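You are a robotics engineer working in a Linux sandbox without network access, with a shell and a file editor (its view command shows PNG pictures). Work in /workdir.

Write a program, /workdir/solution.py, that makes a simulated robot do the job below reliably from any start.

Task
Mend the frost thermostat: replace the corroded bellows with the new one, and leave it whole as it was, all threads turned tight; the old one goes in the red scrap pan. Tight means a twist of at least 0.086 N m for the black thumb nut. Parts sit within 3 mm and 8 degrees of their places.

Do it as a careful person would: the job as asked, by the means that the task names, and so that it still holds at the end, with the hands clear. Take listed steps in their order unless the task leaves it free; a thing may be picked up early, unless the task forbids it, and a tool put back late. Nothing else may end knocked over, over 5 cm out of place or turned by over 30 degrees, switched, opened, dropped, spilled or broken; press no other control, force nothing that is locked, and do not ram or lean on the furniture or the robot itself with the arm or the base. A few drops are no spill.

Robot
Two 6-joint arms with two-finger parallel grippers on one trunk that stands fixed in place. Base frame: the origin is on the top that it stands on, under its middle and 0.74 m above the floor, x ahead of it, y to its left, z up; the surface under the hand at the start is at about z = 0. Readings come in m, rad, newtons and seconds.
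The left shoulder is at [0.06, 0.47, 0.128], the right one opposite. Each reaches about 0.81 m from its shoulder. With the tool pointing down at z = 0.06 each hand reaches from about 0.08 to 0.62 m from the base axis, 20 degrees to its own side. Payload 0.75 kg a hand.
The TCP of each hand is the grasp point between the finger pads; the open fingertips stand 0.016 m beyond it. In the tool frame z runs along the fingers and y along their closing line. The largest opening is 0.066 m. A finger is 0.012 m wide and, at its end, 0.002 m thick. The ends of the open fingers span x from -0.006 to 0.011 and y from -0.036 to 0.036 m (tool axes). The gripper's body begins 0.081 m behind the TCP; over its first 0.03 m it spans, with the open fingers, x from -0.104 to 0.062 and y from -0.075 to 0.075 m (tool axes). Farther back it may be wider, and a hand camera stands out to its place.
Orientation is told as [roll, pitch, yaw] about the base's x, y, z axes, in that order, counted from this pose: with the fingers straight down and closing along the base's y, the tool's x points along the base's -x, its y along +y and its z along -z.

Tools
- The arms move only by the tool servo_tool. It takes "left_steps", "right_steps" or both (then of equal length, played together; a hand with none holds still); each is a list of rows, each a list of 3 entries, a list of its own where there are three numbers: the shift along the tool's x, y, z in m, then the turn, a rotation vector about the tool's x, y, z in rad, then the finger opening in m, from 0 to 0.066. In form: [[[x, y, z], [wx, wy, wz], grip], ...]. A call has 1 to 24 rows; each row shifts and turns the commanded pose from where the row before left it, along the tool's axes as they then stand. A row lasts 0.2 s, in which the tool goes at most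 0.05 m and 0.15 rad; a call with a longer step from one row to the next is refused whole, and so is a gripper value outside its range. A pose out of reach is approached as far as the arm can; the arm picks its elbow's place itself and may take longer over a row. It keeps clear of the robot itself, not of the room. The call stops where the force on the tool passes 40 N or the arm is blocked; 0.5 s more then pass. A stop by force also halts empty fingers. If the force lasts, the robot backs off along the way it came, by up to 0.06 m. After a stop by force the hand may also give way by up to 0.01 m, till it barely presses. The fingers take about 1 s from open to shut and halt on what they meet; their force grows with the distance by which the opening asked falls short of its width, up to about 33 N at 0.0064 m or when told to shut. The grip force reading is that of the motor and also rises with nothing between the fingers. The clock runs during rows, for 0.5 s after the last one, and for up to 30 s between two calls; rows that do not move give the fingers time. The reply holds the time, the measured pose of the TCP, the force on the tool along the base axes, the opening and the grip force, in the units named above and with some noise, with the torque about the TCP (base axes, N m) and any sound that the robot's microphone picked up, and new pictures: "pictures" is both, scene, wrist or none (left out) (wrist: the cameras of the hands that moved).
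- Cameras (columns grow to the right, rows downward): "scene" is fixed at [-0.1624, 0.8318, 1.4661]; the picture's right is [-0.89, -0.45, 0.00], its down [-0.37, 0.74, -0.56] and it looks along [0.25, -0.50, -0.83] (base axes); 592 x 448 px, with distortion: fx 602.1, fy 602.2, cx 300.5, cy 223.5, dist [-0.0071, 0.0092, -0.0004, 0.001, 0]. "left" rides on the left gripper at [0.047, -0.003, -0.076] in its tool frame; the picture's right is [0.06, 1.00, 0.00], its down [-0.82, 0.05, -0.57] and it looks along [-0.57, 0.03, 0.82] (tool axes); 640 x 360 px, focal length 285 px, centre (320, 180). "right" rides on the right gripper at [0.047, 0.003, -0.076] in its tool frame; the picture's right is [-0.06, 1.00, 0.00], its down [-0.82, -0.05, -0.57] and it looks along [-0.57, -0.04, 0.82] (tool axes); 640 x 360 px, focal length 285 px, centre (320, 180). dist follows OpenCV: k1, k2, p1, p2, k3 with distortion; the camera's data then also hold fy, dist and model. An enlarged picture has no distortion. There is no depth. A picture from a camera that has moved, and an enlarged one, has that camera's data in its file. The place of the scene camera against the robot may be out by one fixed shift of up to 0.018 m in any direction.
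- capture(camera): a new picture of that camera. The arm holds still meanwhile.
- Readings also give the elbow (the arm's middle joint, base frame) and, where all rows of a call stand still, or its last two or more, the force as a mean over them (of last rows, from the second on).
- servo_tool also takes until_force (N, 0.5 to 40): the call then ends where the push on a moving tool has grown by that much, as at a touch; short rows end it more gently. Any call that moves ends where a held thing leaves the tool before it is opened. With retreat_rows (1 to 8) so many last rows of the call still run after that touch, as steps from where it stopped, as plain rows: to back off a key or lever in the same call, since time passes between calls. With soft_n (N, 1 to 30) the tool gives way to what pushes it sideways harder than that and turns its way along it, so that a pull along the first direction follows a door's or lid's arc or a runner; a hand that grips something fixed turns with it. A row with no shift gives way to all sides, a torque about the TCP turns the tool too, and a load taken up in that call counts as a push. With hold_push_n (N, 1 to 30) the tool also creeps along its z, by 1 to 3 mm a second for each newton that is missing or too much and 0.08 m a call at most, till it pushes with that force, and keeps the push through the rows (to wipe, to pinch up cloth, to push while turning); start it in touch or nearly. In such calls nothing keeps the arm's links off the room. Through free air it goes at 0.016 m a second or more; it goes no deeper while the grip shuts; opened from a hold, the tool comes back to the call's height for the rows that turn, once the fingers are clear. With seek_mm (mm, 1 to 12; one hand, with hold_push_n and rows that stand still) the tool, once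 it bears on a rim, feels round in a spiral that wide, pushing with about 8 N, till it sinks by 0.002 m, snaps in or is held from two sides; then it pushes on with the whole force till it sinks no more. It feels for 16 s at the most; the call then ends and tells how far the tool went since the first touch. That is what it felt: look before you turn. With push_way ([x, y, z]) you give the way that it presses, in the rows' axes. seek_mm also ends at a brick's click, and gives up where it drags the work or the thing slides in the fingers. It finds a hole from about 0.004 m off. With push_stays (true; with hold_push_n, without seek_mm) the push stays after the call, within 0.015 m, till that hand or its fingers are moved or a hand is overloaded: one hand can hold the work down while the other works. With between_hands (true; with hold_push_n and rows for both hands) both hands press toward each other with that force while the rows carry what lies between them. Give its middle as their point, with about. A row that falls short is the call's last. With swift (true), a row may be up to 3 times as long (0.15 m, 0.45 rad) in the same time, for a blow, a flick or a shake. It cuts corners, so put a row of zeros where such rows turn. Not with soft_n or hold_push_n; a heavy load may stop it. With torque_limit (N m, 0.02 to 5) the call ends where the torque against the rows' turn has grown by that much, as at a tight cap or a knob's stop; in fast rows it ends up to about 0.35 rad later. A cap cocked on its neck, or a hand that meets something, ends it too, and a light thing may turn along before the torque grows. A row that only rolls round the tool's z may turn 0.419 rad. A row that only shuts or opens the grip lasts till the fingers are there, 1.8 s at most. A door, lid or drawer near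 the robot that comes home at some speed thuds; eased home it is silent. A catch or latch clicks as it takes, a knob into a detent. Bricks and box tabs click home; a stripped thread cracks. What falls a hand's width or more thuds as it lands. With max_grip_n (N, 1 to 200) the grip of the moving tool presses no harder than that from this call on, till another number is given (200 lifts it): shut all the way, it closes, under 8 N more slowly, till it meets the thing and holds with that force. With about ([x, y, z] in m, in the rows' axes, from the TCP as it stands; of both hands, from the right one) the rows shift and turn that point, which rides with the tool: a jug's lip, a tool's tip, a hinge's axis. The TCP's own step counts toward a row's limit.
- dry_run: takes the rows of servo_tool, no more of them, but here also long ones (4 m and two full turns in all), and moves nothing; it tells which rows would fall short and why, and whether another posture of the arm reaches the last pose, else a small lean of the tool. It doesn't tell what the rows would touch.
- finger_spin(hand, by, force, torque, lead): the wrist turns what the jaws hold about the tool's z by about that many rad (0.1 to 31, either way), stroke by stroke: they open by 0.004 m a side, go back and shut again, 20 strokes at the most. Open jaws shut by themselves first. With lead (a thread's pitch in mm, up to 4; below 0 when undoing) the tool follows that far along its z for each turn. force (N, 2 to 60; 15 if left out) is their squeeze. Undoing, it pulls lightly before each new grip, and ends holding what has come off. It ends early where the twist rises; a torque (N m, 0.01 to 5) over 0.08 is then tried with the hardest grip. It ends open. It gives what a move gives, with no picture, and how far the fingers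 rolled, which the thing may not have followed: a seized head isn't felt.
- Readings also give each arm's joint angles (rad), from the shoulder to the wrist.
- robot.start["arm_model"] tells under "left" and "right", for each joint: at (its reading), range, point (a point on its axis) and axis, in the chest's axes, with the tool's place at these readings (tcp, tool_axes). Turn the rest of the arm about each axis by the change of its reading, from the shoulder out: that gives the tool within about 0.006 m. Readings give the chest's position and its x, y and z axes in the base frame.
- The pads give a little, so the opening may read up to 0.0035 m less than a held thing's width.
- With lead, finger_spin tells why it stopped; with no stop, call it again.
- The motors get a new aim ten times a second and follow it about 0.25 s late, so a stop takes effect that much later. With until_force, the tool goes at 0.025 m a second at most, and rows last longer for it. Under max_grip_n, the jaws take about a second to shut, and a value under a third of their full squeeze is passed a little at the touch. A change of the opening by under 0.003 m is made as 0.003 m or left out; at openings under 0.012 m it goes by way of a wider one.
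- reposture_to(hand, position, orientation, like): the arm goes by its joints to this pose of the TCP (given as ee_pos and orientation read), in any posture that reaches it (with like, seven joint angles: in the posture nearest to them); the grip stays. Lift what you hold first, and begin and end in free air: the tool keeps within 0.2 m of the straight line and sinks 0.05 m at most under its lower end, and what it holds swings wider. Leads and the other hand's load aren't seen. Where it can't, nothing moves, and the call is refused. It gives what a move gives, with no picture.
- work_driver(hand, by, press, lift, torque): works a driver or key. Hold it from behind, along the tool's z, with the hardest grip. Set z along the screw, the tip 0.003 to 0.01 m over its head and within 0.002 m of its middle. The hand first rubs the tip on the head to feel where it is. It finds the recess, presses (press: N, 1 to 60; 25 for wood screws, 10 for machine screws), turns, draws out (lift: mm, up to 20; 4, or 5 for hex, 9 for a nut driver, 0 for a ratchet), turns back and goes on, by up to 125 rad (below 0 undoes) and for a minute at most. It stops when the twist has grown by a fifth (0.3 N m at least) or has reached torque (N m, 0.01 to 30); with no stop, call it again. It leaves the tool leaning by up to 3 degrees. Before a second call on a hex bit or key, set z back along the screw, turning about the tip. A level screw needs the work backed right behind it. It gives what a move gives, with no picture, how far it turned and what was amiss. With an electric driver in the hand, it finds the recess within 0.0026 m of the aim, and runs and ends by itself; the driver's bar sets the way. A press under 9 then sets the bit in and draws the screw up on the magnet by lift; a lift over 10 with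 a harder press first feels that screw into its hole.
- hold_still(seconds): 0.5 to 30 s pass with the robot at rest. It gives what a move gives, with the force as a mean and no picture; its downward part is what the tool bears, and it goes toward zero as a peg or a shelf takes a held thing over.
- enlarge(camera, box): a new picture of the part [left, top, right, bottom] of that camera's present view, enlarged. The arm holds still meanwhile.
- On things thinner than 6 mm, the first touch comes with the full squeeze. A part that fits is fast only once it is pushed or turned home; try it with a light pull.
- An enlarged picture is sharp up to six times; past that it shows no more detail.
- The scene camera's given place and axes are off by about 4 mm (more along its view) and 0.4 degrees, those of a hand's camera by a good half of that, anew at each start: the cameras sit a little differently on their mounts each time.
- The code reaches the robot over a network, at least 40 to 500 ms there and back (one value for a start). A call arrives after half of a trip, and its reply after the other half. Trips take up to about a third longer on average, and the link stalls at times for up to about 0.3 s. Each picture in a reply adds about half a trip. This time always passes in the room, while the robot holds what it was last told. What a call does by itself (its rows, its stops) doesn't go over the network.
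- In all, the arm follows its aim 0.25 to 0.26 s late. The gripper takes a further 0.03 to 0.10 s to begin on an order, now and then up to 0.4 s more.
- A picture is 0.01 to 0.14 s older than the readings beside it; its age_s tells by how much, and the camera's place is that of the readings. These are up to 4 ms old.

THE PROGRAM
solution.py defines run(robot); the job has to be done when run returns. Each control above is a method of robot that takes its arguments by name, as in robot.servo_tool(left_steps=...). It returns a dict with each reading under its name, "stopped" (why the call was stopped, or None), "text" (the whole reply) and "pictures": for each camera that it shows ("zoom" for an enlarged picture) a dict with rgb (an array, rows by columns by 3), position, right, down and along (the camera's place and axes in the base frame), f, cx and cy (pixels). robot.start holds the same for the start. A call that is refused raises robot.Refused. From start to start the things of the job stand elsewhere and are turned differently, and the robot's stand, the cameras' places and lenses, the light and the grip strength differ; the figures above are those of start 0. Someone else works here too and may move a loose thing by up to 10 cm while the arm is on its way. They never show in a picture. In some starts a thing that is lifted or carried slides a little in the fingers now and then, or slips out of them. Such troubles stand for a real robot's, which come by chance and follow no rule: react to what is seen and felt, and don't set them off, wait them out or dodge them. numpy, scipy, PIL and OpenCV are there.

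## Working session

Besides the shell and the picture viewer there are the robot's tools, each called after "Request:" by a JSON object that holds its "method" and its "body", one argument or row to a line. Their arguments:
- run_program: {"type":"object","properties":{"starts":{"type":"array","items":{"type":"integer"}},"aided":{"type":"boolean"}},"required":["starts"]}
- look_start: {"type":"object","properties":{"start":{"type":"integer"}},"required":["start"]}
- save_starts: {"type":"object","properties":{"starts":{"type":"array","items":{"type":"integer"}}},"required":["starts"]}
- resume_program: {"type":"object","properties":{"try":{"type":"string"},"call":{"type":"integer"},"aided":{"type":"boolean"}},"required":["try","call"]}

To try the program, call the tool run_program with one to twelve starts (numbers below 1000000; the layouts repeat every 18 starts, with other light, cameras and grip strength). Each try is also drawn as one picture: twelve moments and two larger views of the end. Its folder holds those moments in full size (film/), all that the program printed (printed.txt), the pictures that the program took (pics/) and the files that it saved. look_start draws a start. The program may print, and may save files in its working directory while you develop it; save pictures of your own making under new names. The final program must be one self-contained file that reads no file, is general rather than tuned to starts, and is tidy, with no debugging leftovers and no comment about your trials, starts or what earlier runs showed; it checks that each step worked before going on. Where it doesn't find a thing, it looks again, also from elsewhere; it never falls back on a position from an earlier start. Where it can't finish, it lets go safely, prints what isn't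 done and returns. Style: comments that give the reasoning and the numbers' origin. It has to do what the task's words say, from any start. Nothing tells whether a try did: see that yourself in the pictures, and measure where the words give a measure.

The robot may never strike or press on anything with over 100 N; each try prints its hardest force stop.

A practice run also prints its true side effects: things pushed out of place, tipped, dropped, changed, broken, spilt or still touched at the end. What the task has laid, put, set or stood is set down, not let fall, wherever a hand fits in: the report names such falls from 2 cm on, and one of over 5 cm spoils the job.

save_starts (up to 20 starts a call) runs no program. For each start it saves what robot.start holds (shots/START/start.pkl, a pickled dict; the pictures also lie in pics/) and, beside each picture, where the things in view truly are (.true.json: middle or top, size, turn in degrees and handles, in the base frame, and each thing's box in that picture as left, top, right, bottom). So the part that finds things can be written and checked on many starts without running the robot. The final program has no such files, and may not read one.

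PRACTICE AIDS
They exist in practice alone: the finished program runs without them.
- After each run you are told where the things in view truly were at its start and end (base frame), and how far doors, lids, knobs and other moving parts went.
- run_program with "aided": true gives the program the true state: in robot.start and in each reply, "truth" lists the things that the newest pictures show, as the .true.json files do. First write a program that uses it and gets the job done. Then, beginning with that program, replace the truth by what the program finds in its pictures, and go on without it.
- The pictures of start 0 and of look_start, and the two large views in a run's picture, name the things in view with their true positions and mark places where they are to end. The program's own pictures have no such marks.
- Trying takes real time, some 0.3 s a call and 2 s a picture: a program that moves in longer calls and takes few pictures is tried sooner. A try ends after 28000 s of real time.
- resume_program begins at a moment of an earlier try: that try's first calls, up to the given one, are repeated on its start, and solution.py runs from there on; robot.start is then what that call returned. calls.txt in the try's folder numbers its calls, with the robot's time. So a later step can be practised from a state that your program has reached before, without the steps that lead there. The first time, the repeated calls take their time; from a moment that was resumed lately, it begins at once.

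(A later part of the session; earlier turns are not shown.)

```bash
cd /workdir; cat src/30_world.py src/40_plan.py
```

```text
# ---------------------------------------------------------------- what is where

def spread(sideways, up, tilt, turn):
    """Standard deviations (mm, mm, degrees, degrees) as a covariance of the six errors of a pose."""
    return np.diag(np.array([sideways * MM, sideways * MM, up * MM, tilt * DEG, tilt * DEG, turn * DEG]) ** 2)


STANDING, FITTED, RIGID = spread(0, 0.3, 0.15, 0), spread(0.3, 0.3, 0.4, 0.5), spread(0, 0, 0, 0)
# Between flat pads a thing can slide two ways and pivot one way; tool axes, about the pads' middle.
PLAY, PADS = np.diag(np.array([0.5 * MM, 0.12 * MM, 0.5 * MM, 0.25 * DEG, 0.7 * DEG, 0.3 * DEG]) ** 2), shift(2, 0, 11)
# What the models' own faults leave, however many edges are seen. The rims of trays and cards are easily mixed up.
SHARP, ROUGH = spread(0.12, 0.12, 0.15, 0.15), spread(7, 7, 3, 3)

# The hand, in mm along the tool's axes, measured in pictures. A finger widens and thickens from its tip.
TIP, TIP_X = 17, (-2.2, 8.1)
HAND = np.array([(x, y, -86, 16) for x in (-8, 10) for y in np.linspace(-62, 62, 7)]            # rail
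                + [(30, 0, -88, 16), (48, 0, -88, 17)]                                          # camera
                + [(x, y, -124, 30) for x in (-88, -55) for y in (-8, 8)]                       # bracket
                + [(0, 0, z, 38) for z in (-125, -165, -205)]) * MM


def finger(side, opening):
    """Points on the skin of one finger."""
    return np.array([(x, side * (opening / 2 / MM + y), TIP - 72 * part)
                     for part in (0, 0.08, 0.18, 0.3, 0.45, 0.62, 0.8, 1.0, 1.2)
                     for x in np.linspace(TIP_X[0] - 20 * min(part, 1), TIP_X[1] + 25 * min(part, 1), 3)
                     for y in (0, 2 + 20 * part)]) * MM


def spheres(arm, q, opening):
    """The arm at angles q as rows of x, y, z and radius."""
    T, joints, _ = arm.kin.chain(q + arm.offset)
    skin = np.vstack([finger(side, opening) for side in (-1, 1)])
    links = np.vstack([np.linspace(joints[1], joints[2], 6), np.linspace(joints[2], joints[4], 7)[1:]])
    return np.vstack([np.c_[apply(T, skin), np.zeros(len(skin))], np.c_[apply(T, HAND[:, :3]), HAND[:, 3]],
                      np.c_[links, [0.06] + [0.045] * 4 + [0.06] + [0.045] * 6]])


def apart(balls, others):
    """The least gap between two arms' spheres, less a margin; the fingers are better known than the rest."""
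    radii = balls[:, 3:] + others[:, 3]
    return (cdist(balls[:, :3], others[:, :3]) - radii - np.where(radii > 0, 12, 5) * MM).min()


class Thing:
    """Something that stands on the table or rides on its parent, which is another thing or an arm."""

    def __init__(self, name, solids=(), grip=None, margin=0.0, clear=0, is_round=False, look_alike=360, topples=()):
        self.name, self.solids, self.grip, self.margin, self.is_round = name, solids, grip, margin * MM, is_round
        self.parent, self.local, self.loose = None, None, True
        self.clear, self.look_alike = clear, look_alike
        if solids:
            self.skin = np.vstack([solid.outline(np.array([0, 0, 9.0]), 8 * MM)[:, :3] for solid in solids])
            self.size, self.extent = np.ptp(self.skin[:, :2], axis=0).max(), np.linalg.norm(self.skin, axis=1).max()
            self.rests = [np.eye(4)] + [self.resting(rot(np.array(turn) * DEG)) for turn in topples]

    def resting(self, R):
        """Its pose when it is turned by R and rests on the origin."""
        skin = self.skin @ R.T
        return pose(R, -np.r_[(skin.min(0) + skin.max(0))[:2] / 2, skin[:, 2].min()])

    @property
    def T(self):
        return self.local if self.parent is None else self.parent.T @ self.local

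    @property
    def root(self):
        """The thing or arm that carries it all."""
        return self if self.parent is None else getattr(self.parent, "root", self.parent)

    def correct(self, error):
        if self.local is not None:
            self.local = twisted(self.local, error)


class World:
    """Keeps the poses of arms, cameras and things in one Kalman filter.

    The hands' readings are some degrees off, so what counts is a thing's pose against the hand, and
    each picture corrects both.
    """

    def __init__(self, robot, things):
        start = robot.start
        self.robot, self.all_things = robot, things
        self.arms = [Arm(robot, name, start, start["arm_model"][name]) for name in ("left", "right")]
        self.scene = Thing("scene")
        for arm, other in zip(self.arms, self.arms[::-1]):
            arm.other, arm.camera = other, Thing(arm.name)
        self.nodes = self.arms + [arm.camera for arm in self.arms] + [self.scene] + things
        self.P = np.zeros((6 * len(self.nodes),) * 2)
        # The doubts of cameras and joints follow what the robot's description says of their errors.
        self.put(self.scene, None, Picture(start["pictures"]["scene"]).told, spread(10, 10, 0.4, 0.4))
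        for arm in self.arms:
            self.put(arm.camera, arm, inv(arm.T) @ Picture(start["pictures"][arm.name]).told, spread(2, 3.5, 0.25, 0.25))
            self.loosen(arm, np.diag(np.array([0.6, 0.6, 0.6, 1.8, 1.8, 1.8]) * DEG) ** 2)

    @property
    def things(self):
        return [thing for thing in self.all_things if thing.root in self.arms or thing.root.local is not None]

    def family(self, thing):
        return [thing] + [member for child in self.all_things if child.parent is thing for member in self.family(child)]

    def slot(self, node):
        return slice(6 * self.nodes.index(node), 6 * self.nodes.index(node) + 6)

    def loosen(self, node, doubt):
        self.P[self.slot(node), self.slot(node)] += doubt

    def put(self, thing, parent, local, doubt):
        thing.parent, thing.local = parent, local
        self.P[self.slot(thing)] = self.P[:, self.slot(thing)] = 0
        self.loosen(thing, doubt)

    def slope(self, node):
        """How the errors of all poses and joints add up to a twist of this node along its own axes."""
        slope = np.zeros((6, len(self.P)))
        if node in self.arms:
            T, J = node.kin.jacobian(node.q + node.offset)
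            slope[:, self.slot(node)] = block_diag(T[:3, :3].T, T[:3, :3].T) @ J
            return slope
        slope[:, self.slot(node)] = np.eye(6)
        return slope if node.parent is None else slope + adjoint(inv(node.local)) @ self.slope(node.parent)

    def picture(self, camera, zoom_on=None):
        """A new picture with the arms masked out; enlarged on the given points, if any."""
        C, arm = inv(camera.T), camera.parent
        if zoom_on is None:
            picture = Picture(self.robot.capture(camera=camera.name)["pictures"][camera.name])
        else:
            whole = Picture(self.robot.start["pictures"][camera.name])
            at = whole.pixels(apply(C, zoom_on))
            half = whole.size / 2 * np.clip(((np.ptp(at, axis=0) + 40) / whole.size).max(), 0.3, 0.99)
            middle = np.clip((at.min(0) + at.max(0)) / 2, half, whole.size - half)
            window = [int(edge) for edge in np.r_[middle - half, middle + half]]
            picture = Picture(self.robot.enlarge(camera=camera.name, box=window)["pictures"]["zoom"])
        picture.camera = camera
        for other in self.arms:
            hulls = [apply(other.T, finger(side, other.width)[:, None] + CUBE * [2.5, 1.5, 2] * MM).reshape(-1, 3) for side in (-1, 1)]
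            if other is not arm:
                hulls += [ball[:3] + CUBE * (0.8 * ball[3] + 5 * MM) for ball in spheres(other, other.q, other.width) if ball[3]]
            for hull in hulls:
                if apply(C, hull)[:, 2].min() > 0:
                    picture.hide(apply(C, hull))
        if arm:
            # The gears give with posture and load, so the joints' offsets wander as the arm moves.
            turned = np.abs(arm.q - arm.seen_at)
            wander = 0.02 + 0.06 * min(norm(turned[:5]), 1) + 0.08 * np.minimum(10 * turned, 1) * [0.3, 0.3, 0.3, 1, 1, 1.5]
            self.loosen(arm, np.diag(wander * DEG) ** 2)
            arm.seen_at = arm.q
        return picture

    def observe(self, picture, group, need=0.6, unseen=0.3):
        """Fit a group of things to the picture, and learn from it if they agree well enough. Returns how well each does."""
        camera, others = picture.camera, [thing for thing in self.things if thing not in group]
        for again in (True, False):
            C = camera.T
            G = np.vstack([self.slope(thing) - adjoint(inv(thing.T) @ C) @ self.slope(camera) for thing in group])
            # Distance is judged by size, and sizes are known to some thousandths.
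            depth = np.concatenate([np.r_[0.004 * (inv(thing.T) @ C)[:3, 3], 0, 0, 0] for thing in group])
            doubt = G @ self.P @ G.T + np.outer(depth, depth) + block_diag(*[ROUGH if thing.margin else SHARP for thing in group])
            twist, information, shares = track(picture, [(thing.solids, inv(C) @ thing.T) for thing in group + others], len(group), doubt, unseen)
            if shares[-1] < need:
                return shares
            gain = self.P @ G.T
            for node, error in zip(self.nodes, (gain @ np.linalg.solve(doubt, twist)).reshape(-1, 6)):
                node.correct(error)
            # A large correction is only roughly linear: fit once more from there.
            if not again or norm(twist[:3]) < 4 * MM and norm(twist[3:6]) < 2 * DEG:
                self.P -= gain @ np.linalg.solve(np.eye(len(doubt)) + information @ doubt, information) @ gain.T
                self.P = (self.P + self.P.T) / 2
                return shares

    def candidates(self, thing, pictures, centre, radius, rest=np.eye(4), allowed=lambda places: True):
        """Where the colours of these pictures together would have a thing lie in this resting pose, as (fit, pose)."""
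        family = self.family(thing)
        shapes = [(member.solids, rest @ self.within(thing, member)) for member in family]
        size = np.ptp(np.vstack([apply(T, member.skin) for member, (_, T) in zip(family, shapes)])[:, :2], axis=0).max()
        ground = [(other.solids, other.T) for other in self.things if thing.grip and other not in family and other.root not in self.arms]
        turns = 24 if not thing.is_round else 1 if abs(rest[2, 2]) > 0.99 else 12
        return [(fit, T @ rest) for fit, T in vote([(picture, picture.camera.T) for picture in pictures],
                                                   shapes, size, centre, radius, ground, turns, allowed)]

    def within(self, thing, member):
        return np.eye(4) if member is thing else self.within(thing, member.parent) @ member.local

    def guesses(self, thing, picture, centre, radius, fallen):
        """Poses that a thing may have in a picture, as (bonus, pose, doubt)."""
        for twin in self.things:
            if twin.solids is thing.solids and twin is not thing:
                picture.hide(apply(inv(picture.camera.T) @ twin.T, 1.2 * twin.skin))
        slack = 0.05 * thing.size / MM
        for rest in thing.rests if fallen else thing.rests[:1]:
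            A = adjoint(inv(rest))
            for fit, T in self.candidates(thing, [picture], centre, radius, rest):
                doubt = STANDING + spread(slack, min(0.4 * (T - rest)[2, 3] / MM, 3), 0, 4 if rest is thing.rests[0] else 8)
                # Colours tell little of which way round a box stands; its edges do.
                for turn in range(0, 360, thing.look_alike) if fit > 0.4 else ():
                    yield 0.2 * fit, T @ flat(0, 0, turn * DEG), A @ doubt @ A.T
                # What has fallen may also lean on something.
                for lean in CUBE[::2] * [14, 14, 0] if fallen and fit > 0.3 and rest is thing.rests[0] else ():
                    yield 0.2 * fit - 0.12, raised(T, slack) @ pose(rot(lean * DEG * min(0.04 / thing.size, 1))), spread(slack, 4, 8, 6)

    def locate(self, thing, pictures, centre, radius, fallen=False, enlarge=False):
        """Search the pictures for a thing within radius of centre. An enlarged picture can bear out a weak find."""
        before, trials = (thing.parent, thing.local, STANDING), []
        for picture in pictures:
            for bonus, T, doubt in self.guesses(thing, picture, centre, radius, fallen):
                self.put(thing, None, T, doubt)
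                trials.append((self.observe(picture, self.family(thing), need=2)[-1], bonus, T, doubt, picture))
        share, _, T, doubt, picture = max(trials, key=lambda trial: trial[0] + trial[1], default=(0,) * 5)
        if share > (0.55 if enlarge else 0.72):
            self.put(thing, None, T, doubt + adjoint(inv(pose(T[:3, :3]))) @ spread(25, 0, 0, 4) @ adjoint(inv(pose(T[:3, :3]))).T)
            found = self.observe(picture, self.family(thing), 0.5)[-1] > (0.5 if enlarge else 0.6)
            if found and enlarge:
                self.loosen(thing, doubt)
                found = self.observe(self.picture(picture.camera, apply(thing.T, thing.skin)), self.family(thing), 0.68)[-1] > 0.68
            if found:
                return True
        self.put(thing, *before)
        return False


# ---------------------------------------------------------------- where a hand can go

def hand_turn(azimuth, tilt):
    """The camera looks towards azimuth; a positive tilt points the fingers that way too."""
    return rot([0, 0, azimuth]) @ rot([0, -tilt, 0]) @ FINGERS_DOWN


class Grip:
    """How a part is taken by two sides: the fingertips end `low` mm above its origin and come from `rise` mm higher.

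    A part that has toppled is taken from wherever the hand can come, with the pads `middle` mm above its origin.
    """

    def __init__(self, width, low, rise, force, azimuths=range(0, 360, 15), tilts=(0, 12, 24, 36, -12), places=(0,), pad=2.5, middle=None):
        self.width, self.rise, self.force, self.poses, self.steep = width * MM, rise, force, [], []
        self.opening = min((width + 15) * MM, OPEN)
        for azimuth in azimuths:
            for tilt in tilts:
                for x in places:
                    R = hand_turn(azimuth * DEG, tilt * DEG)
                    place = [x, 0, 0] - R @ [pad, 0, 11]
                    place[2] = low - min(R[2] @ [corner, 0, TIP] for corner in TIP_X)
                    # An upright hand in the middle of the part holds it best.
                    self.poses.append(((tilt / 30) ** 2 + ((x - places[0]) / 15) ** 2, pose(R, place * MM)))
            for tilt in (*range(52, 181, 13), *range(-52, -180, -13)) if middle else ():
                R = hand_turn(azimuth * DEG, tilt * DEG)
                self.steep.append((3 + abs(tilt) / 8, pose(R, ([0, 0, middle] - R @ [3, 0, 13.5]) * MM)))


class Planner(World):
    def __init__(self, robot, things):
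        super().__init__(robot, things)
        for arm in self.arms:
            # An idle hand waits beside its own foot, higher than anything on the table. From there it can look all round.
            x, y, _ = arm.kin.points[1]
            arm.lookouts = [arm.reach(pose(hand_turn(-np.sign(y) * azimuth * DEG, tilt * DEG), (x + 0.14, y - np.sign(y) * 0.13, 0.33)))
                            for azimuth, tilt in ((75, 15), (80, 36), (30, 30), (80, -5), (125, 25))]
            arm.rest = arm.lookouts[0]
            arm.resting = spheres(arm, arm.rest, OPEN)
        self.under_hands = [arm.T[:2, 3] for arm in self.arms]

    def gaps(self, arm, angles, opening, loaded=False, planning=False):
        """The arm's least gap at any of these angles: to the table, to the other arm and to each thing, less their margins.

        A plan may count on the other arm going to rest first, unless that holds something.
        """
        balls = [spheres(arm, q, opening) for q in angles]
        for thing in self.things:
            if loaded and thing.root is arm:
                skin = apply(inv(arm.T) @ thing.T, thing.skin)
                balls += [np.c_[apply(arm.kin.forward(q + arm.offset), skin), np.zeros(len(skin))] for q in angles]
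        balls = np.vstack(balls)
        centres, radii = balls[:, :3], balls[:, 3]
        other = arm.other.resting if planning and arm.other.opening > 0 else spheres(arm.other, arm.other.q, arm.other.width)
        gaps = [(centres[:, 2] - radii).min(), apart(balls, other)]
        for thing in self.things:
            local = apply(inv(thing.T), centres)
            near = (np.linalg.norm(local, axis=1) - radii < thing.extent + 0.04) & (thing.root is not arm)
            gaps.append(min((solid.distance(local[near]) - radii[near]).min(initial=1) for solid in thing.solids) - thing.margin
                        if near.any() else 1)
        return np.array(gaps)

    def strain(self, arm, T, opening, rise):
        """How awkward it is to come down on pose T from `rise` mm above: about 0 to 3, or inf if it cannot be done."""
        angles = [arm.reach(raised(T, rise)) if T[2, 2] < -0.65 else None]
        angles += [None if angles[0] is None else arm.reach(T)]
        if angles[1] is None or abs(angles[0][5] - angles[1][5]) > 1:
            return np.inf
        gaps = self.gaps(arm, angles + [np.mean(angles, 0)], opening, planning=True)
        if gaps.min() < 0:
            return np.inf
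        stretch, q = norm(arm.kin.to_wrist(raised(T, rise))), angles[1]
        return (0.7 * (np.maximum(1 - gaps / (15 * MM), 0) ** 2).sum() + (max(stretch - 0.5, 0) / 0.1) ** 3
                + (T[2, 1] / 0.15) ** 2 + 0.3 * q[3] ** 2 + (q[5] / 3) ** 4 + 0.03 * q[5] ** 2 + 2 * max(0.9 - q[4], 0))

    def holds(self, thing, grip, arms=None):
        """The workable ways to take a thing where it is, best first, as (cost, arm, hand pose on the thing)."""
        ways = [(cost + self.strain(arm, thing.T @ G, grip.opening, grip.rise), arm, G)
                for arm in arms or self.arms for cost, G in grip.poses + grip.steep * (tilt_of(thing.T) > 20 * DEG)]
        return sorted((way for way in ways if way[0] < np.inf), key=lambda way: way[0])

    def two_holds(self, lower, upper, grip):
        """The best way to hold the lower thing with one hand and then bring the other down on the upper: cost, arm and both poses."""
        best = (np.inf, None, None, None)
        for arm in self.arms:
            seconds = [(cost, G, np.vstack([spheres(second, second.reach(raised(upper.T @ G, mm)), grip.opening) for mm in (0, grip.rise)]))
                       for cost, second, G in self.holds(upper, grip, [arm.other])]
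            for first_cost, _, H in self.holds(lower, lower.grip, [arm]):
                first = spheres(arm, arm.reach(lower.T @ H), lower.grip.width)
                for cost, G, balls in seconds:
                    room = apart(balls, first) if first_cost + cost < best[0] else 0
                    if room > 0:
                        best = min(best, (first_cost + cost + 3 * max(1 - room / (12 * MM), 0) ** 2, arm, H, G), key=lambda way: way[0])
        return best

    def roll_range(self, arm, T, opening):
        """The longest clear stretch of the last joint's turn (clockwise) with the hand upright at T, as its two ends."""
        q = arm.reach(T)
        best, run = [], []
        for roll in np.linspace(*(arm.kin.limits[5] + [0.25, -0.25]), 35) if q is not None else ():
            clear = self.gaps(arm, [np.r_[q[:5], arm.kin.roll_sign * roll]], opening, planning=True).min() >= 0
            run = run + [roll] if clear else []
            best = max(best, run, key=len)
        return (best[0], best[-1]) if best else (0.0, 0.0)

    def best_goal(self, arm, thing, G, goals):
        """The cost and the pose of the best of these goals for a thing that is held by G."""
        return min(((self.strain(arm, goal @ G, thing.grip.opening, thing.grip.rise), goal) for goal in goals), key=lambda way: way[0])

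    def room_at(self, thing, T):
        """The gap that a thing would leave to the others if it stood on the table at T."""
        points = apply(T, thing.skin[::1 + len(thing.skin) // 60] * [1, 1, 0] + [0, 0, 5 * MM])
        return min((solid.distance(apply(inv(other.T), points)).min() - other.margin for other in self.things
                    if other.root not in self.arms and other not in self.family(thing)
                    and norm(other.T[:2, 3] - T[:2, 3]) < other.extent + thing.size + 0.05 for solid in other.solids), default=1)

    def free_spots(self, thing, near, room):
        """Places on the bare table for a thing, nearest first, with room for fingers round it."""
        # It is certain that there is table only under the hands at the start, under what stands on it, and between these.
        feet = [apply(other.T, other.skin)[:, :2] for other in self.things if other.parent is None]
        hull = cv2.convexHull(np.float32(np.vstack(feet + self.under_hands + [arm.kin.points[1, :2] + 0.07 * CUBE[:, :2] for arm in self.arms])))
        line = np.arange(-0.36, 0.361, 0.015)
        spots = np.stack(np.meshgrid(line, line), -1).reshape(-1, 2)
        for spot in spots[np.argsort(np.hypot(*spots.T))] + near:
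            if (cv2.pointPolygonTest(hull, tuple(spot), True) > 0.25 * thing.size
                    and all(norm(spot - arm.kin.points[1, :2]) > 0.14 + thing.size / 2 for arm in self.arms)):
                for turn in (0,) if thing.is_round else (0, 45, -45, 90, -90):
                    T = flat(*spot, yaw_of(thing.T) + turn * DEG)
                    if self.room_at(thing, T) > room:
                        yield T

    def route(self, arm, goal):
        """Angles that lead up, across and down to the goal angles, as low as is clear: what slips then falls least."""
        def at_level(q, level):
            T = arm.kin.forward(q + arm.offset)
            T[2, 3] = max(T[2, 3], level)
            way = arm.kin.to_wrist(T)
            T[:2, 3] -= way[:2] * max(0, 1 - np.sqrt(max(STRETCH ** 2 - way[2] ** 2, 0)) / norm(way[:2]))
            return arm.angles_for(T, q)

        def gaps(*stations):
            angles = [q for a, b in zip(stations, stations[1:])
                      for q in np.linspace(a, b, 2 + int((np.abs(b - a) * [30, 30, 25, 12, 12, 7]).max()))]
            return self.gaps(arm, angles, max(arm.width, arm.opening), True)

        # Margins already cover the tall things; over the rest keep room for the sag of the arm.
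        tight = np.minimum(np.minimum(gaps(arm.q, arm.q), gaps(goal, goal)), 0) - 1 * MM
        roomy = np.where([0, 1] + [thing.margin > 5 * MM for thing in self.things], tight, 13 * MM)

        def over(start, end, detour):
            for level in (0, 0.05, 0.07, 0.09, 0.11, 0.135, 0.16, 0.2, 0.25, 0.32):
                a, b = at_level(start, level), at_level(end, level)
                if (gaps(arm.q, start, a) >= tight).all() and (gaps(b, end, goal) >= tight).all():
                    middles = [[], [np.r_[a[:5], b[5]]], [np.r_[b[:5], a[5]]]]
                    if detour:
                        middles = [[np.r_[(part * arm.rest + (1 - part) * q)[:5], roll] for q in (a, b)]
                                   for part in (0.25, 0.6, 1.0) for roll in ((a[5] + b[5]) / 2, a[5], b[5])]
                    yield from ([start, a, *middle, b, end] for middle in middles if (gaps(a, *middle, b) >= roomy).all())

        def sidesteps(q):
            """Where something hangs over the hand, it has to go sideways first; its own side is the likeliest."""
            T = arm.kin.forward(q + arm.offset)
            home = -arm.kin.to_wrist(T) * [1, 1, 0]
            return [arm.angles_for(pose(None, rot([0, 0, turn * DEG]) @ home * 0.07 / norm(home) + [0, 0, 8 * MM]) @ T, q)
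                    for turn in (0, 50, -50, 100, -100)]

        ends = [(arm.q, goal)] + [pair for a, b in zip(sidesteps(arm.q), sidesteps(goal)) for pair in ((a, goal), (arm.q, b), (a, b))]
        for start, end in ends:
            for detour in (False, True):
                for stations in over(start, end, detour):
                    return [q for q, before in zip(stations, [arm.q] + stations) if min(norm(q - before), norm(q - goal)) > 0.02] + [goal]
        raise Trouble("there is no clear way for the %s arm" % arm.name)

    def viewpoints(self, arm, point, distance):
        """Angles from which the hand's camera has the point well in view, beyond the fingers; best first."""
        views = []
        for tilt in (0, 20, 40):
            for azimuth in range(0, 360, 30):
                R = hand_turn(azimuth * DEG, tilt * DEG)
                T = pose(R, point - R @ (arm.camera.local[:3, 3] + distance * rot([0, -16 * DEG, 0])[:, 2]))
                views.append((self.strain(arm, T, OPEN, 1) + tilt / 30, T))
        return [(cost, T) for cost, T in sorted(views, key=lambda view: view[0]) if cost < np.inf]
```

```bash
cd /workdir; cat src/50_skills.py
```

```text
# ---------------------------------------------------------------- looking, taking and putting

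class Lost(Trouble):
    """A thing is not where it was thought to be."""

    def __init__(self, thing):
        super().__init__("the %s is not where it was" % thing.name)
        self.thing = thing


class Worker(Planner):
    landmark = None      # a thing whose many edges help any picture that shows it

    def load(self, arm):
        return next((thing for thing in self.all_things if thing.parent is arm), None)

    def stand(self, thing, doubt, height=0.0):
        """Take a thing to stand upright under where it was last known."""
        self.put(thing, None, flat(*thing.T[:2, 3], yaw_of(thing.T), height), STANDING + doubt)

    def check_hold(self, arm):
        thing = self.load(arm)
        if thing and arm.width < thing.grip.width - 4 * MM:
            self.stand(thing, spread(20, 0, 0, 20))
            raise Lost(thing)

    def travel(self, arm, angles, opening=None):
        if angles is None:
            raise Trouble("the %s arm cannot reach that far" % arm.name)
        arm.opening = arm.opening if opening is None else opening
        for _ in range(3):
            stopped = arm.stride(*self.route(arm, angles), speed=0.12 if self.load(arm) else 0.2, dwell=2)
            self.check_hold(arm)
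            if not stopped:
                if np.abs(arm.q - angles).max() < 3 * DEG:
                    return
                arm.resync()
        raise Trouble("the %s arm is held up on its way" % arm.name)

    def retire(self, arm):
        if arm.opening > 0 and np.abs(arm.q - arm.rest).max() > 4 * DEG:
            self.travel(arm, arm.rest)

    def rise(self, arm, mm, speed=0.03):
        start = arm.T
        arm.stride(*[arm.angles_for(raised(start, part)) for part in np.linspace(0, mm, 2 + int(abs(mm) / 25))[1:]], speed=speed, dwell=2)
        self.check_hold(arm)

    def play_of(self, thing):
        A = adjoint(inv(thing.local) @ PADS)
        return A @ PLAY @ A.T

    def look(self, arm, thing, zoom_on=None):
        """Look at a thing with all that it is part of, and at what the hand holds."""
        picture, root, load = self.picture(arm.camera, zoom_on), thing.root, self.load(arm)
        for other in self.things:
            if other.parent is None and other.loose:
                self.loosen(other, spread(0.3, 0, 0, 0.3))
        if load:
            self.loosen(load, 0.2 * self.play_of(load))
            self.confirm(picture, load, 40 * self.play_of(load))
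        if root is not self.landmark:
            self.observe(picture, self.family(self.landmark), 0.65)
        if root is not arm and not self.confirm(picture, root, spread(6, 0, 0, 5)):
            raise Lost(root)
        return picture

    def confirm(self, picture, thing, slack):
        """Does the picture fit with the thing being where it was thought to be, or within slack of that?"""
        if self.observe(picture, self.family(thing), unseen=0.8)[-1] > 0.6:
            return True
        self.loosen(thing, slack)
        return self.observe(picture, self.family(thing), unseen=0.8)[-1] > 0.6

    def bring_camera(self, point, distance, arms):
        """Move the empty hand that can do so best to where it sees a point. Returns that arm, if there is one."""
        views = [(cost, arm, T) for arm in arms if arm.opening > 0 for cost, T in self.viewpoints(arm, point, distance)[:1]]
        if not views:
            return None
        _, arm, T = min(views, key=lambda view: view[0])
        self.retire(arm.other)
        self.travel(arm, arm.reach(T), OPEN)
        return arm

    def search(self, thing, centre, radius, height=0.0):
        """Look for a thing from where the cameras are, and then from other places."""
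        def cameras():
            yield min((arm.camera for arm in self.arms), key=lambda camera: norm(camera.T[:2, 3] - centre))
            for ring in (0, 0.6 * radius):
                for bearing in np.arange(0, 2 * np.pi, np.pi / 3) if ring else (0,):
                    arm = self.bring_camera(np.r_[centre + ring * np.array([np.cos(bearing), np.sin(bearing)]), 0], 0.26, self.arms)
                    if arm:
                        yield arm.camera
                yield self.scene
        for camera in cameras():
            if self.locate(thing, [self.picture(camera)], centre, radius, height):
                return
        raise Trouble("the %s is not to be found" % thing.name)

    def hover(self, arm, thing, G, grip):
        """Bring the open hand over the place where it will hold a thing."""
        self.retire(arm.other)
        for _ in range(4):
            self.travel(arm, arm.reach(raised(thing.T @ G, grip.rise)), grip.opening)
            self.look(arm, thing)
            off = gap(arm.T, raised(thing.T @ G, grip.rise))
            print("   hover", off[:3] / MM, off[3:] / DEG, arm.ease / DEG)  # DEV
            if norm(off[:3]) < 6 * MM and norm(off[3:]) < 3 * DEG:
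                return

    def reach_round(self, arm, thing, G, grip):
        self.hover(arm, thing, G, grip)
        arm.settle(raised(thing.T @ G, grip.rise), 1.2, 2)
        arm.stride(*[arm.angles_for(raised(thing.T @ G, mm)) for mm in (grip.rise / 2, 2)], speed=0.04)
        arm.settle(thing.T @ G, 0.8, 3, free=False)

    def shut_on(self, arm, thing, grip):
        arm.hold = grip
        arm.grip(0, max_grip_n=grip.force)
        self.loosen(thing.root, spread(0.7, 0, 0, 1))
        if abs(arm.width - grip.width) > 3 * MM:
            raise Lost(thing.root)

    def leave(self, arm):
        """Open the hand and draw it up and off."""
        arm.opening = arm.hold.opening
        arm.push([0, 0, 0])
        self.rise(arm, arm.hold.rise, 0.06)

    def take(self, arm, thing):
        """From now on the thing rides with the hand; the fingers have centred it and set it square between them."""
        held = inv(arm.T) @ thing.T
        closing = held[1, :3]
        square = closing * [1, 1, 0] / norm(closing[:2]) if thing.is_round else np.round(closing)
        held[:3, :3], held[1, 3] = held[:3, :3] @ rot(np.cross(square, closing)), 0
        self.put(thing, arm, held, RIGID)
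        self.loosen(thing, 2 * self.play_of(thing))

    def pick(self, thing, goals=None):
        """Lift a thing in the way that suits it best, and suits one of the goals too if that can be."""
        ways = self.holds(thing, thing.grip)
        if not ways:
            raise Trouble("no hand can get at the %s" % thing.name)
        best = (np.inf, *ways[0][1:])
        for cost, arm, G in ways if goals else ():
            if cost < best[0] - 0.3:
                best = min(best, (cost + self.best_goal(arm, thing, G, goals)[0], arm, G), key=lambda way: way[0])
        _, arm, G = best
        self.reach_round(arm, thing, G, thing.grip)
        self.shut_on(arm, thing, thing.grip)
        height = 15 if thing.parent is None else thing.clear
        self.take(arm, thing)
        self.rise(arm, height)

    def fetch(self, thing, goal):
        """Get a thing into a hand that can take it to the goal. Returns that arm, and the goal as it is best turned."""
        goals = self.turns(thing, goal)
        for _ in range(3):
            if thing.parent not in self.arms:
                self.pick(thing, goals)
            arm = thing.parent
            cost, goal = self.best_goal(arm, thing, inv(thing.local), goals)
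            if cost < np.inf:
                return arm, goal
            self.park(arm, goal[:2, 3])      # for the other hand, or for another hold
        raise Trouble("no hand can take the %s to its place" % thing.name)

    def lower(self, arm, goal, depth):
        """Lower the held thing towards so many mm above a goal; the soft joints give where it is borne sooner.

        Returns how many mm above the goal it has got to.
        """
        thing = self.load(arm)
        start = (thing.T - goal)[2, 3] / MM
        heights = np.linspace(start, depth, 2 + int(abs(start - depth) / 20))[1:]
        arm.stride(*[arm.angles_for(raised(goal @ inv(thing.local), mm)) for mm in heights], speed=0.025, free=False)
        self.check_hold(arm)
        print("     lower", start, depth, "->", (inv(goal) @ thing.T)[:3, 3] / MM, rotvec((inv(goal) @ thing.T)[:3, :3]) / DEG, "F", arm.force)  # DEV
        return (thing.T - goal)[2, 3] / MM

    def set_down(self, arm, goal):
        """Stand the held thing on the table or in a tray."""
        thing = self.load(arm)
        self.travel(arm, arm.reach(raised(goal @ inv(thing.local), 18)))
        self.look(arm, thing)
        self.lower(arm, goal, -5)
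        self.stand(thing, spread(2, 1, 0, 2), goal[2, 3])
        self.leave(arm)
        self.look(arm, thing)

    def turns(self, thing, goal):
        return [goal @ flat(0, 0, turn * DEG) for turn in (range(0, 360, 30) if thing.is_round else (0,))]

    def parking(self, arm, thing, G, near):
        """A free spot close by where this hand can put the thing down."""
        best = (np.inf, None)
        for spot in self.free_spots(thing, near):
            distance = norm(spot[:2, 3] - near) / 0.04
            if distance > best[0] - 0.3:
                break
            if norm(arm.kin.to_wrist(raised(spot @ G, thing.grip.rise))) < STRETCH:
                cost, goal = self.best_goal(arm, thing, G, self.turns(thing, spot)[::3])
                best = min(best, (cost + distance, goal), key=lambda way: way[0])
        if best[0] == np.inf:
            raise Trouble("there is no room to put down the %s" % thing.name)
        return best[1]

    def attempt(self, step):
        """Do a step. Where it goes wrong, let go of what is fixed, find what is lost and take it up from there."""
        for tries_left in range(5, -1, -1):
            try:
                return step()
            except Trouble as trouble:
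                print("   TROUBLE", trouble)  # DEV
                for arm in sorted(self.arms, key=lambda arm: -arm.T[2, 3]):
                    if arm.opening == 0 and not self.load(arm):
                        self.leave(arm)
                if not tries_left:
                    raise
                if isinstance(trouble, Lost):
                    self.search(trouble.thing, trouble.thing.T[:2, 3], 0.14, max(trouble.thing.T[2, 3], 0))

    def park(self, arm, near):
        thing = self.load(arm)
        self.set_down(arm, self.parking(arm, thing, inv(thing.local), near))
```

```bash
cd /workdir; cat src/60_job.py
```

```text
# ---------------------------------------------------------------- the job

TURN = 2 * np.pi
FLAT = TURN / 8          # the nut grips like an octagon; after whole eighths the fingers land on flats again
SPINDLE_GRIP = Grip(4.6, 28.3, 25, 200, tilts=(0, 15, 30, 45, -15, -30))


class Job(Worker):
    def __init__(self, robot):
        self.plate = self.landmark = Thing("thermostat", PLATE, look_alike=180)
        self.old = Thing("corroded bellows", OLD_BELLOWS, Grip(36.8, 7, 45, 15), clear=42, is_round=True)
        self.new = Thing("new bellows", NEW_BELLOWS, self.old.grip, clear=42, is_round=True)
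        self.bridge = Thing("bridge", BRIDGE, Grip(23.2, 8.5, 35, 200, (90, 270), (0, 12, 24, -12)), clear=24)
        self.nuts = [Thing("thumb nut", NUT, Grip(14.2, 2.2, 30, 200, tilts=(0,), pad=0), clear=16, is_round=True) for _ in STUDS]
        self.cover = Thing("cover", COVER, Grip(55.3, 25, 62, 200, (0, 180), (0, 15, 30, 45, -15, -30), (6, -6, 18, -18, 30, 42)), clear=66)
        self.knob = Thing("knob", KNOB, Grip(31, 5, 30, 200, tilts=(0, 12, 24, 36, 46, -12, -24)), clear=20, is_round=True)
        self.tray, self.pan = Thing("spares tray", SPARES_TRAY, margin=4, look_alike=90), Thing("scrap pan", SCRAP_PAN, margin=4, look_alike=90)
        self.leaflet, card = Thing("leaflet", PROP, margin=15), Thing("card", CARD, margin=15)
        foot, post = Thing("post's foot", POST_FOOT, margin=10), Thing("post", POST, margin=10)
        self.homes = {self.old: shift(AXIS, 0, 11), self.bridge: shift(AXIS, 0, 33), self.cover: shift(0, 0, 10), self.knob: shift(AXIS, 0, 58)}
        self.homes.update({nut: shift(x, 0, 41) for nut, x in zip(self.nuts, STUDS)})
        super().__init__(robot, [self.plate, *self.homes, self.new, self.tray, self.pan, self.leaflet, card, foot, post])
        for part, home in self.homes.items():
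            self.put(part, self.plate, home, FITTED)
        self.homes[self.new] = self.homes[self.old]
        self.turns_up = {nut: 0.0 for nut in self.nuts}
        self.put(card, self.leaflet, CARD_PLACE, RIGID)
        self.put(foot, None, np.eye(4), RIGID)
        self.put(post, foot, POST_PLACE, RIGID)
        foot.loose = False

    @property
    def middle(self):
        return self.plate.T[:2, 3]

    # ---- finding the things

    def survey(self):
        for arm in self.arms:
            # Back along its own length the arm meets nothing, wherever the things stand.
            arm.stride(np.r_[arm.q[0], arm.rest[1:5], arm.q[5]], arm.rest, speed=0.15)
        wanted, scene, evidence = (self.plate, self.tray, self.pan), self.picture(self.scene), 0
        for station in range(len(self.arms[0].lookouts)):
            for arm in self.arms if station else ():
                arm.stride(arm.lookouts[station])
            pictures = [scene] + [self.picture(arm.camera) for arm in self.arms]
            for thing in wanted:
                if thing.local is not None or self.locate(thing, pictures[station > 0:], np.array([0.15, 0]), 0.55):
                    for picture in pictures[station > 0:]:
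                        self.observe(picture, self.family(thing), 0.72)
            evidence = self.find_leaflet(pictures, evidence)
            if all(thing.local is not None for thing in wanted):
                break
        for thing in wanted:
            if thing.local is None:
                self.search(thing, np.array([0.2, 0]), 0.35)

    def find_leaflet(self, pictures, evidence):
        def faces_robot(places):
            return np.cos(np.arctan2(places[:, 1], places[:, 0] - 0.1) - places[:, 2] - np.pi / 2) > 0.6

        fit, T = self.candidates(self.leaflet, pictures, np.array([0.15, 0]), 0.7, allowed=faces_robot)[0]
        if fit > max(evidence, 0.4):
            self.put(self.leaflet, None, T, STANDING + spread(15, 0, 0, 3))
            for picture in pictures:
                self.observe(picture, self.family(self.leaflet))
        return max(fit, evidence)

    def inspect(self):
        """See the things from close by. Views from unlike sides show how each camera and each joint is off."""
        for arm in self.arms:
            self.retire(arm.other)
            seen = []

            def novelty(T):
                return min((norm(gap(S, T)[3:]) + 3 * norm((S - T)[:3, 2]) for S in seen), default=0)

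            for _ in range(3):
                views = self.viewpoints(arm, apply(self.plate.T, [0, 0, 0.05]), 0.19)
                if views:
                    seen.append(min(views, key=lambda view: view[0] - novelty(view[1]))[1])
                    self.travel(arm, arm.reach(seen[-1]), OPEN)
                    self.look(arm, self.plate)
        self.bring_camera(self.tray.T[:3, 3], 0.24, self.arms)
        self.search(self.new, self.tray.T[:2, 3], 0.08, TRAY_FLOOR * MM)

    # ---- push fits

    def hold_cover_and(self, thing, grip):
        """One hand on the cover and the other on a part above it. Returns the arms in that order."""
        first, H, G = self.two_holds(self.cover, thing, grip)
        for arm, part, hold, its_grip in ((first, self.cover, H, self.cover.grip), (first.other, thing, G, grip)):
            self.reach_round(arm, part, hold, its_grip)
            self.shut_on(arm, part, its_grip)
        return first, first.other

    def pull_off(self, arm, thing):
        """The thermostat stands loose, so the other hand presses down a little harder than this one pulls."""
        holder = arm.other
        self.take(arm, thing)
        angles, holder_angles, start, arm.heard = arm.q, holder.q, (arm.T - holder.T)[2, 3], []
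        for force in range(6, 27, 4):        # friction adds some 7 N to the reading, and at 40 N the robot stops
            stopped = holder.push([0, 0, -min(force + 4, 25)], holder_angles) or arm.push([0, 0, force], angles)
            print("   pull", force, arm.force, holder.force, ((arm.T - holder.T)[2, 3] - start) / MM, arm.width, holder.width)  # DEV
            free = "pop" in str(arm.heard) or (arm.T - holder.T)[2, 3] - start > 2.5 * MM
            if free or stopped:
                break
        arm.push([0, 0, 0])
        holder.push([0, 0, 0])
        if free:
            return
        self.put(thing, self.plate, self.homes[thing], FITTED)
        raise Trouble("the %s does not come off" % thing.name)

    def take_off_knob(self):
        if self.knob.parent is self.plate:
            holder, arm = self.hold_cover_and(self.knob, self.knob.grip)
            self.pull_off(arm, self.knob)
            self.rise(arm, self.knob.clear)
        self.lay_aside(self.knob)
        for arm in self.arms:
            if arm.opening == 0:
                self.leave(arm)

    def take_off_cover(self):
        if self.cover.parent is self.plate:
            arm, holder = self.hold_cover_and(self.bridge, SPINDLE_GRIP)
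            self.pull_off(arm, self.cover)
            self.leave(holder)
            self.retire(holder)
            self.rise(arm, self.cover.clear - (self.cover.T - self.plate.T @ self.homes[self.cover])[2, 3] / MM)
        self.lay_aside(self.cover)

    def lay_aside(self, thing):
        if thing.parent is self.plate:
            self.pick(thing)
        if thing.parent in self.arms:
            self.park(thing.parent, thing.T[:2, 3])

    # ---- threads

    def nut_hold(self, arm, nut, T, roll):
        """The hand's pose on a nut at T when the last joint is at roll."""
        q = arm.kin.solve(T @ nut.grip.poses[0][1])
        return inv(T) @ arm.kin.forward(np.r_[q[:5], arm.kin.roll_sign * roll + arm.offset[5]])

    def strokes(self, nut, T, arms):
        """The arm that can best turn a nut at T, and between which angles of its last joint."""
        ways = []
        for arm in arms:
            cost, G = min(((self.strain(arm, T @ G, nut.grip.opening, nut.grip.rise), G) for _, G in nut.grip.poses), key=lambda way: way[0])
            low, high = self.roll_range(arm, T @ G, nut.grip.opening)
            half = (high - low) // FLAT * FLAT / 2
            ways.append((cost + 3 / (half + 1e-9), arm, (low + high) / 2 - half, (low + high) / 2 + half))
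        cost, arm, low, high = min(ways, key=lambda way: way[0])
        if cost > 20:
            raise Trouble("there is no room to turn the %s" % nut.name)
        return arm, low, high

    def twist(self, arm, nut, angle, press, **options):
        """One stroke, clockwise if positive. The press keeps the thermostat from turning along. Tells if the nut stuck."""
        arm.push([0, 0, -press])
        before = arm.roll_angle
        stuck = arm.roll(angle, **options)
        self.turns_up[nut] -= (arm.roll_angle - before) / TURN
        print("   stroke %.2f" % self.turns_up[nut], arm.force, arm.torque, (inv(nut.T) @ arm.T)[:3, 3] / MM, "%.4f" % arm.width)  # DEV
        self.put(nut, self.plate, raised(self.homes[nut], np.clip(self.turns_up[nut], 0, THREAD) * PITCH / MM), FITTED)
        self.loosen(self.plate, spread(1.5, 0, 0, 6 if stuck else 2))
        return bool(stuck)

    def regrip(self, arm, nut, roll):
        """Open the fingers, roll back, and shut them on the nut again with the hand over its axis."""
        arm.opening = 0.025
        arm.push([0, 0, 0])
        arm.roll(roll - arm.roll_angle, 0.4)
        self.look(arm, nut)
        arm.settle(nut.T @ self.nut_hold(arm, nut, nut.T, arm.roll_angle), 0.5, 3, free=False)
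        self.shut_on(arm, nut, nut.grip)

    def comes_away(self, arm, thing, mm):
        """Lift a part so many mm and see whether the thermostat stays behind. If not, lower it again."""
        arm.push([0, 0, 0])
        self.look(arm, thing)
        start, place, standing = arm.T, thing.local, self.plate.T
        self.take(arm, thing)
        arm.settle(raised(start, mm), 1.5, 3, free=False)
        # The picture is fitted from both guesses: that the thermostat hangs from the hand, and that it stands.
        picture, fits = self.picture(arm.camera), []
        for T in (arm.T @ inv(start) @ standing, standing):
            self.put(self.plate, None, T, spread(2, 1, 2, 2))
            fits.append((self.observe(picture, self.family(self.plate), need=2)[-1], T))
        self.put(self.plate, None, max(fits, key=lambda fit: fit[0])[1], spread(2, 1, 2, 2))
        self.observe(picture, self.family(self.plate), 0.5)
        parted = (inv(self.plate.T) @ thing.T - place)[2, 3] / MM
        print("   lift %.2f %.2f" % (fits[0][0], fits[1][0]), parted, (arm.T - start)[2, 3] / MM)  # DEV
        self.put(self.plate, None, standing, STANDING + spread(2, 0, 0, 2))
        if parted > mm / 2:
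            return True
        self.put(thing, self.plate, place, FITTED)
        arm.settle(start, 1, 3, free=False)
        return False

    def unscrew(self, nut):
        if nut.parent is self.plate:
            arm, low, high = self.strokes(nut, nut.T, self.arms)
            self.hover(arm, nut, self.nut_hold(arm, nut, nut.T, max(low, high - np.pi)), nut.grip)
            self.reach_round(arm, nut, self.nut_hold(arm, nut, nut.T, high), nut.grip)
            self.shut_on(arm, nut, nut.grip)
            while self.turns_up[nut] < THREAD + 3:
                # The thread has to end in the middle of a stroke: a nut that is let go on the stud's tip catches again.
                stroke, to_go = high - low, (THREAD - self.turns_up[nut]) * TURN
                if 0.6 * stroke < to_go < 1.4 * stroke:
                    stroke = max(round((to_go - stroke / 2) / FLAT), 1) * FLAT
                if self.turns_up[nut] < 0.1:
                    self.twist(arm, nut, -stroke, 15)
                elif self.twist(arm, nut, -stroke, 6, torque_limit=0.15):
                    raise Trouble("the %s sticks" % nut.name)
                if self.turns_up[nut] > THREAD and self.comes_away(arm, nut, 12):
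                    break
                self.regrip(arm, nut, high)
            else:
                raise Trouble("the %s does not come off" % nut.name)
        self.lay_aside(nut)

    # ---- the bellows

    def scrap_old(self):
        arm, goal = self.fetch(self.old, self.pan.T @ shift(z=TRAY_FLOOR))
        in_pan = inv(self.pan.T) @ goal
        self.travel(arm, arm.reach(raised(goal @ inv(self.old.local), 45)))
        self.look(arm, self.pan)
        self.set_down(arm, self.pan.T @ in_pan)

    # ---- putting it together

    def align(self, arm, thing, home):
        """Bring a part over its place on the plate, going by pictures that show both."""
        def target():
            return raised(self.plate.T @ home @ inv(thing.local), thing.clear)

        def edges_in_view(T):
            shapes = [(part.solids, inv(T @ arm.camera.local) @ part.T) for part in self.family(self.plate)]
            return sum(len(picture.edges(shapes + [(thing.solids, inv(arm.camera.local) @ thing.local)], i)[0]) for i in range(len(shapes)))

        # The part hides much of the plate, so look first from the side that shows most for the least way.
        self.retire(arm.other)
        picture, frame, views = self.look(arm, thing), flat(0, 0, yaw_of(target())), []
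        for aside in [(0, 0), (-15, 0), (-30, 0), (40, 0), (0, 35), (0, -35), (0, 65), (0, -65)]:
            T = pose(None, (frame @ shift(*aside))[:3, 3]) @ target()
            if arm.reach(T) is not None and self.gaps(arm, [arm.reach(T)], arm.width, True).min() > 0:
                views.append((edges_in_view(T) / (1 + norm(aside) / 60), T))
                print("     view", aside, edges_in_view(T))  # DEV
        self.travel(arm, arm.reach(max(views, key=lambda view: view[0], default=(0, target()))[1]))
        self.look(arm, self.plate)
        if norm(gap(arm.T, target())[:2]) > 8 * MM:
            self.travel(arm, arm.reach(target()))
        arm.settle(target(), 1.0, 3)
        self.look(arm, self.plate)

    def above(self, thing):
        """How many mm a part is above its place."""
        return (inv(self.plate.T) @ thing.T - self.homes[thing])[2, 3] / MM

    def insert(self, thing, entry):
        """Start a part on its studs, seat or spindle, which it meets `entry` mm above its place. Returns the arm and that place."""
        arm, goal = self.fetch(thing, self.plate.T @ self.homes[thing])
        home = inv(self.plate.T) @ goal
        self.align(arm, thing, home)
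        for miss in range(9):
            # The holes leave about 1.3 mm of play. After a miss, try a little further out each time, all round.
            aside = flat(0, 0, 2.4 * miss) @ shift(0.2 * miss) @ flat(0, 0, -2.4 * miss)
            arm.come_down(raised(self.plate.T @ home @ aside @ inv(thing.local), entry + 3), 0.6)
            arm.go_on(self.above(thing) - entry + 6)
            self.check_hold(arm)
            self.look(arm, self.plate)
            print("   insert", (inv(self.plate.T @ home) @ thing.T)[:3, 3] / MM, rotvec((inv(self.plate.T @ home) @ thing.T)[:3, :3]) / DEG, "F", arm.force)  # DEV
            if self.above(thing) < entry - 2:
                return arm, home
            self.rise(arm, 5)
        self.rise(arm, thing.clear - self.above(thing))
        self.park(arm, self.middle)
        raise Trouble("the %s does not go on" % thing.name)

    def seat(self, thing, entry):
        arm, home = self.insert(thing, entry)
        arm.go_on(self.above(thing) + 4)
        print("   seated", self.above(thing), arm.force)  # DEV
        self.put(thing, self.plate, home, FITTED)
        self.leave(arm)
        self.look(arm, thing)

    def screw_on(self, nut):
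        while nut.parent is not self.plate:
            arm, _ = self.insert(nut, 8)
            self.turns_up[nut] = THREAD
            _, low, high = self.strokes(nut, nut.T, [arm])
            self.put(nut, self.plate, inv(self.plate.T) @ nut.T, FITTED)
            self.twist(arm, nut, (high - arm.roll_angle) // FLAT * FLAT, 6, torque_limit=0.12)
            self.comes_away(arm, nut, 10)
        arm, low, high = self.strokes(nut, nut.T, self.arms)
        stops = 0
        while stops < 2:
            if self.turns_up[nut] < -1:
                raise Trouble("the %s does not get tight" % nut.name)
            if stops == 0 and (self.turns_up[nut] > 0.3 or arm.roll_angle > high - FLAT):
                self.regrip(arm, nut, low)
            if self.turns_up[nut] > 0.3:
                stroke = min(high - low, np.ceil((self.turns_up[nut] - 0.3) * TURN / FLAT) * FLAT)
                if self.twist(arm, nut, stroke, 6, torque_limit=0.12):
                    raise Trouble("the %s sticks" % nut.name)
            else:
                stops = stops + 1 if self.twist(arm, nut, FLAT * 0.9, 12, step=1.8 * DEG, torque_limit=0.14) else 0
        self.put(nut, self.plate, self.homes[nut], FITTED)
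        self.leave(arm)
        self.look(arm, nut)

    def press_on(self, thing, entry):
        arm, home = self.insert(thing, entry)
        arm.go_on(self.above(thing) + 2)
        angles, arm.heard = arm.q, []
        for force in range(6, 33, 5):
            stopped = arm.push([0, 0, -force], angles)
            print("   press", force, self.above(thing), arm.force, arm.heard)  # DEV
            if arm.heard or stopped:
                break
        self.put(thing, self.plate, home, FITTED)
        self.leave(arm)
        self.look(arm, thing)

    def steps(self):
        return [("find the things", self.survey), ("see them from close by", self.inspect),
                ("take off the knob", self.take_off_knob), ("take off the cover", self.take_off_cover),
                ("undo one nut", lambda: self.unscrew(self.nuts[0])), ("undo the other nut", lambda: self.unscrew(self.nuts[1])),
                ("take off the bridge", lambda: self.lay_aside(self.bridge)), ("put the old bellows in the pan", self.scrap_old),
                ("seat the new bellows", lambda: self.seat(self.new, 7)), ("put the bridge back", lambda: self.seat(self.bridge, 15)),
                ("screw on one nut", lambda: self.screw_on(self.nuts[0])), ("screw on the other nut", lambda: self.screw_on(self.nuts[1])),
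                ("put the cover back", lambda: self.press_on(self.cover, 11)), ("put the knob back", lambda: self.press_on(self.knob, 8.7))]


def run(robot):
    job = Job(robot)
    for what, step in job.steps():
        step()
```

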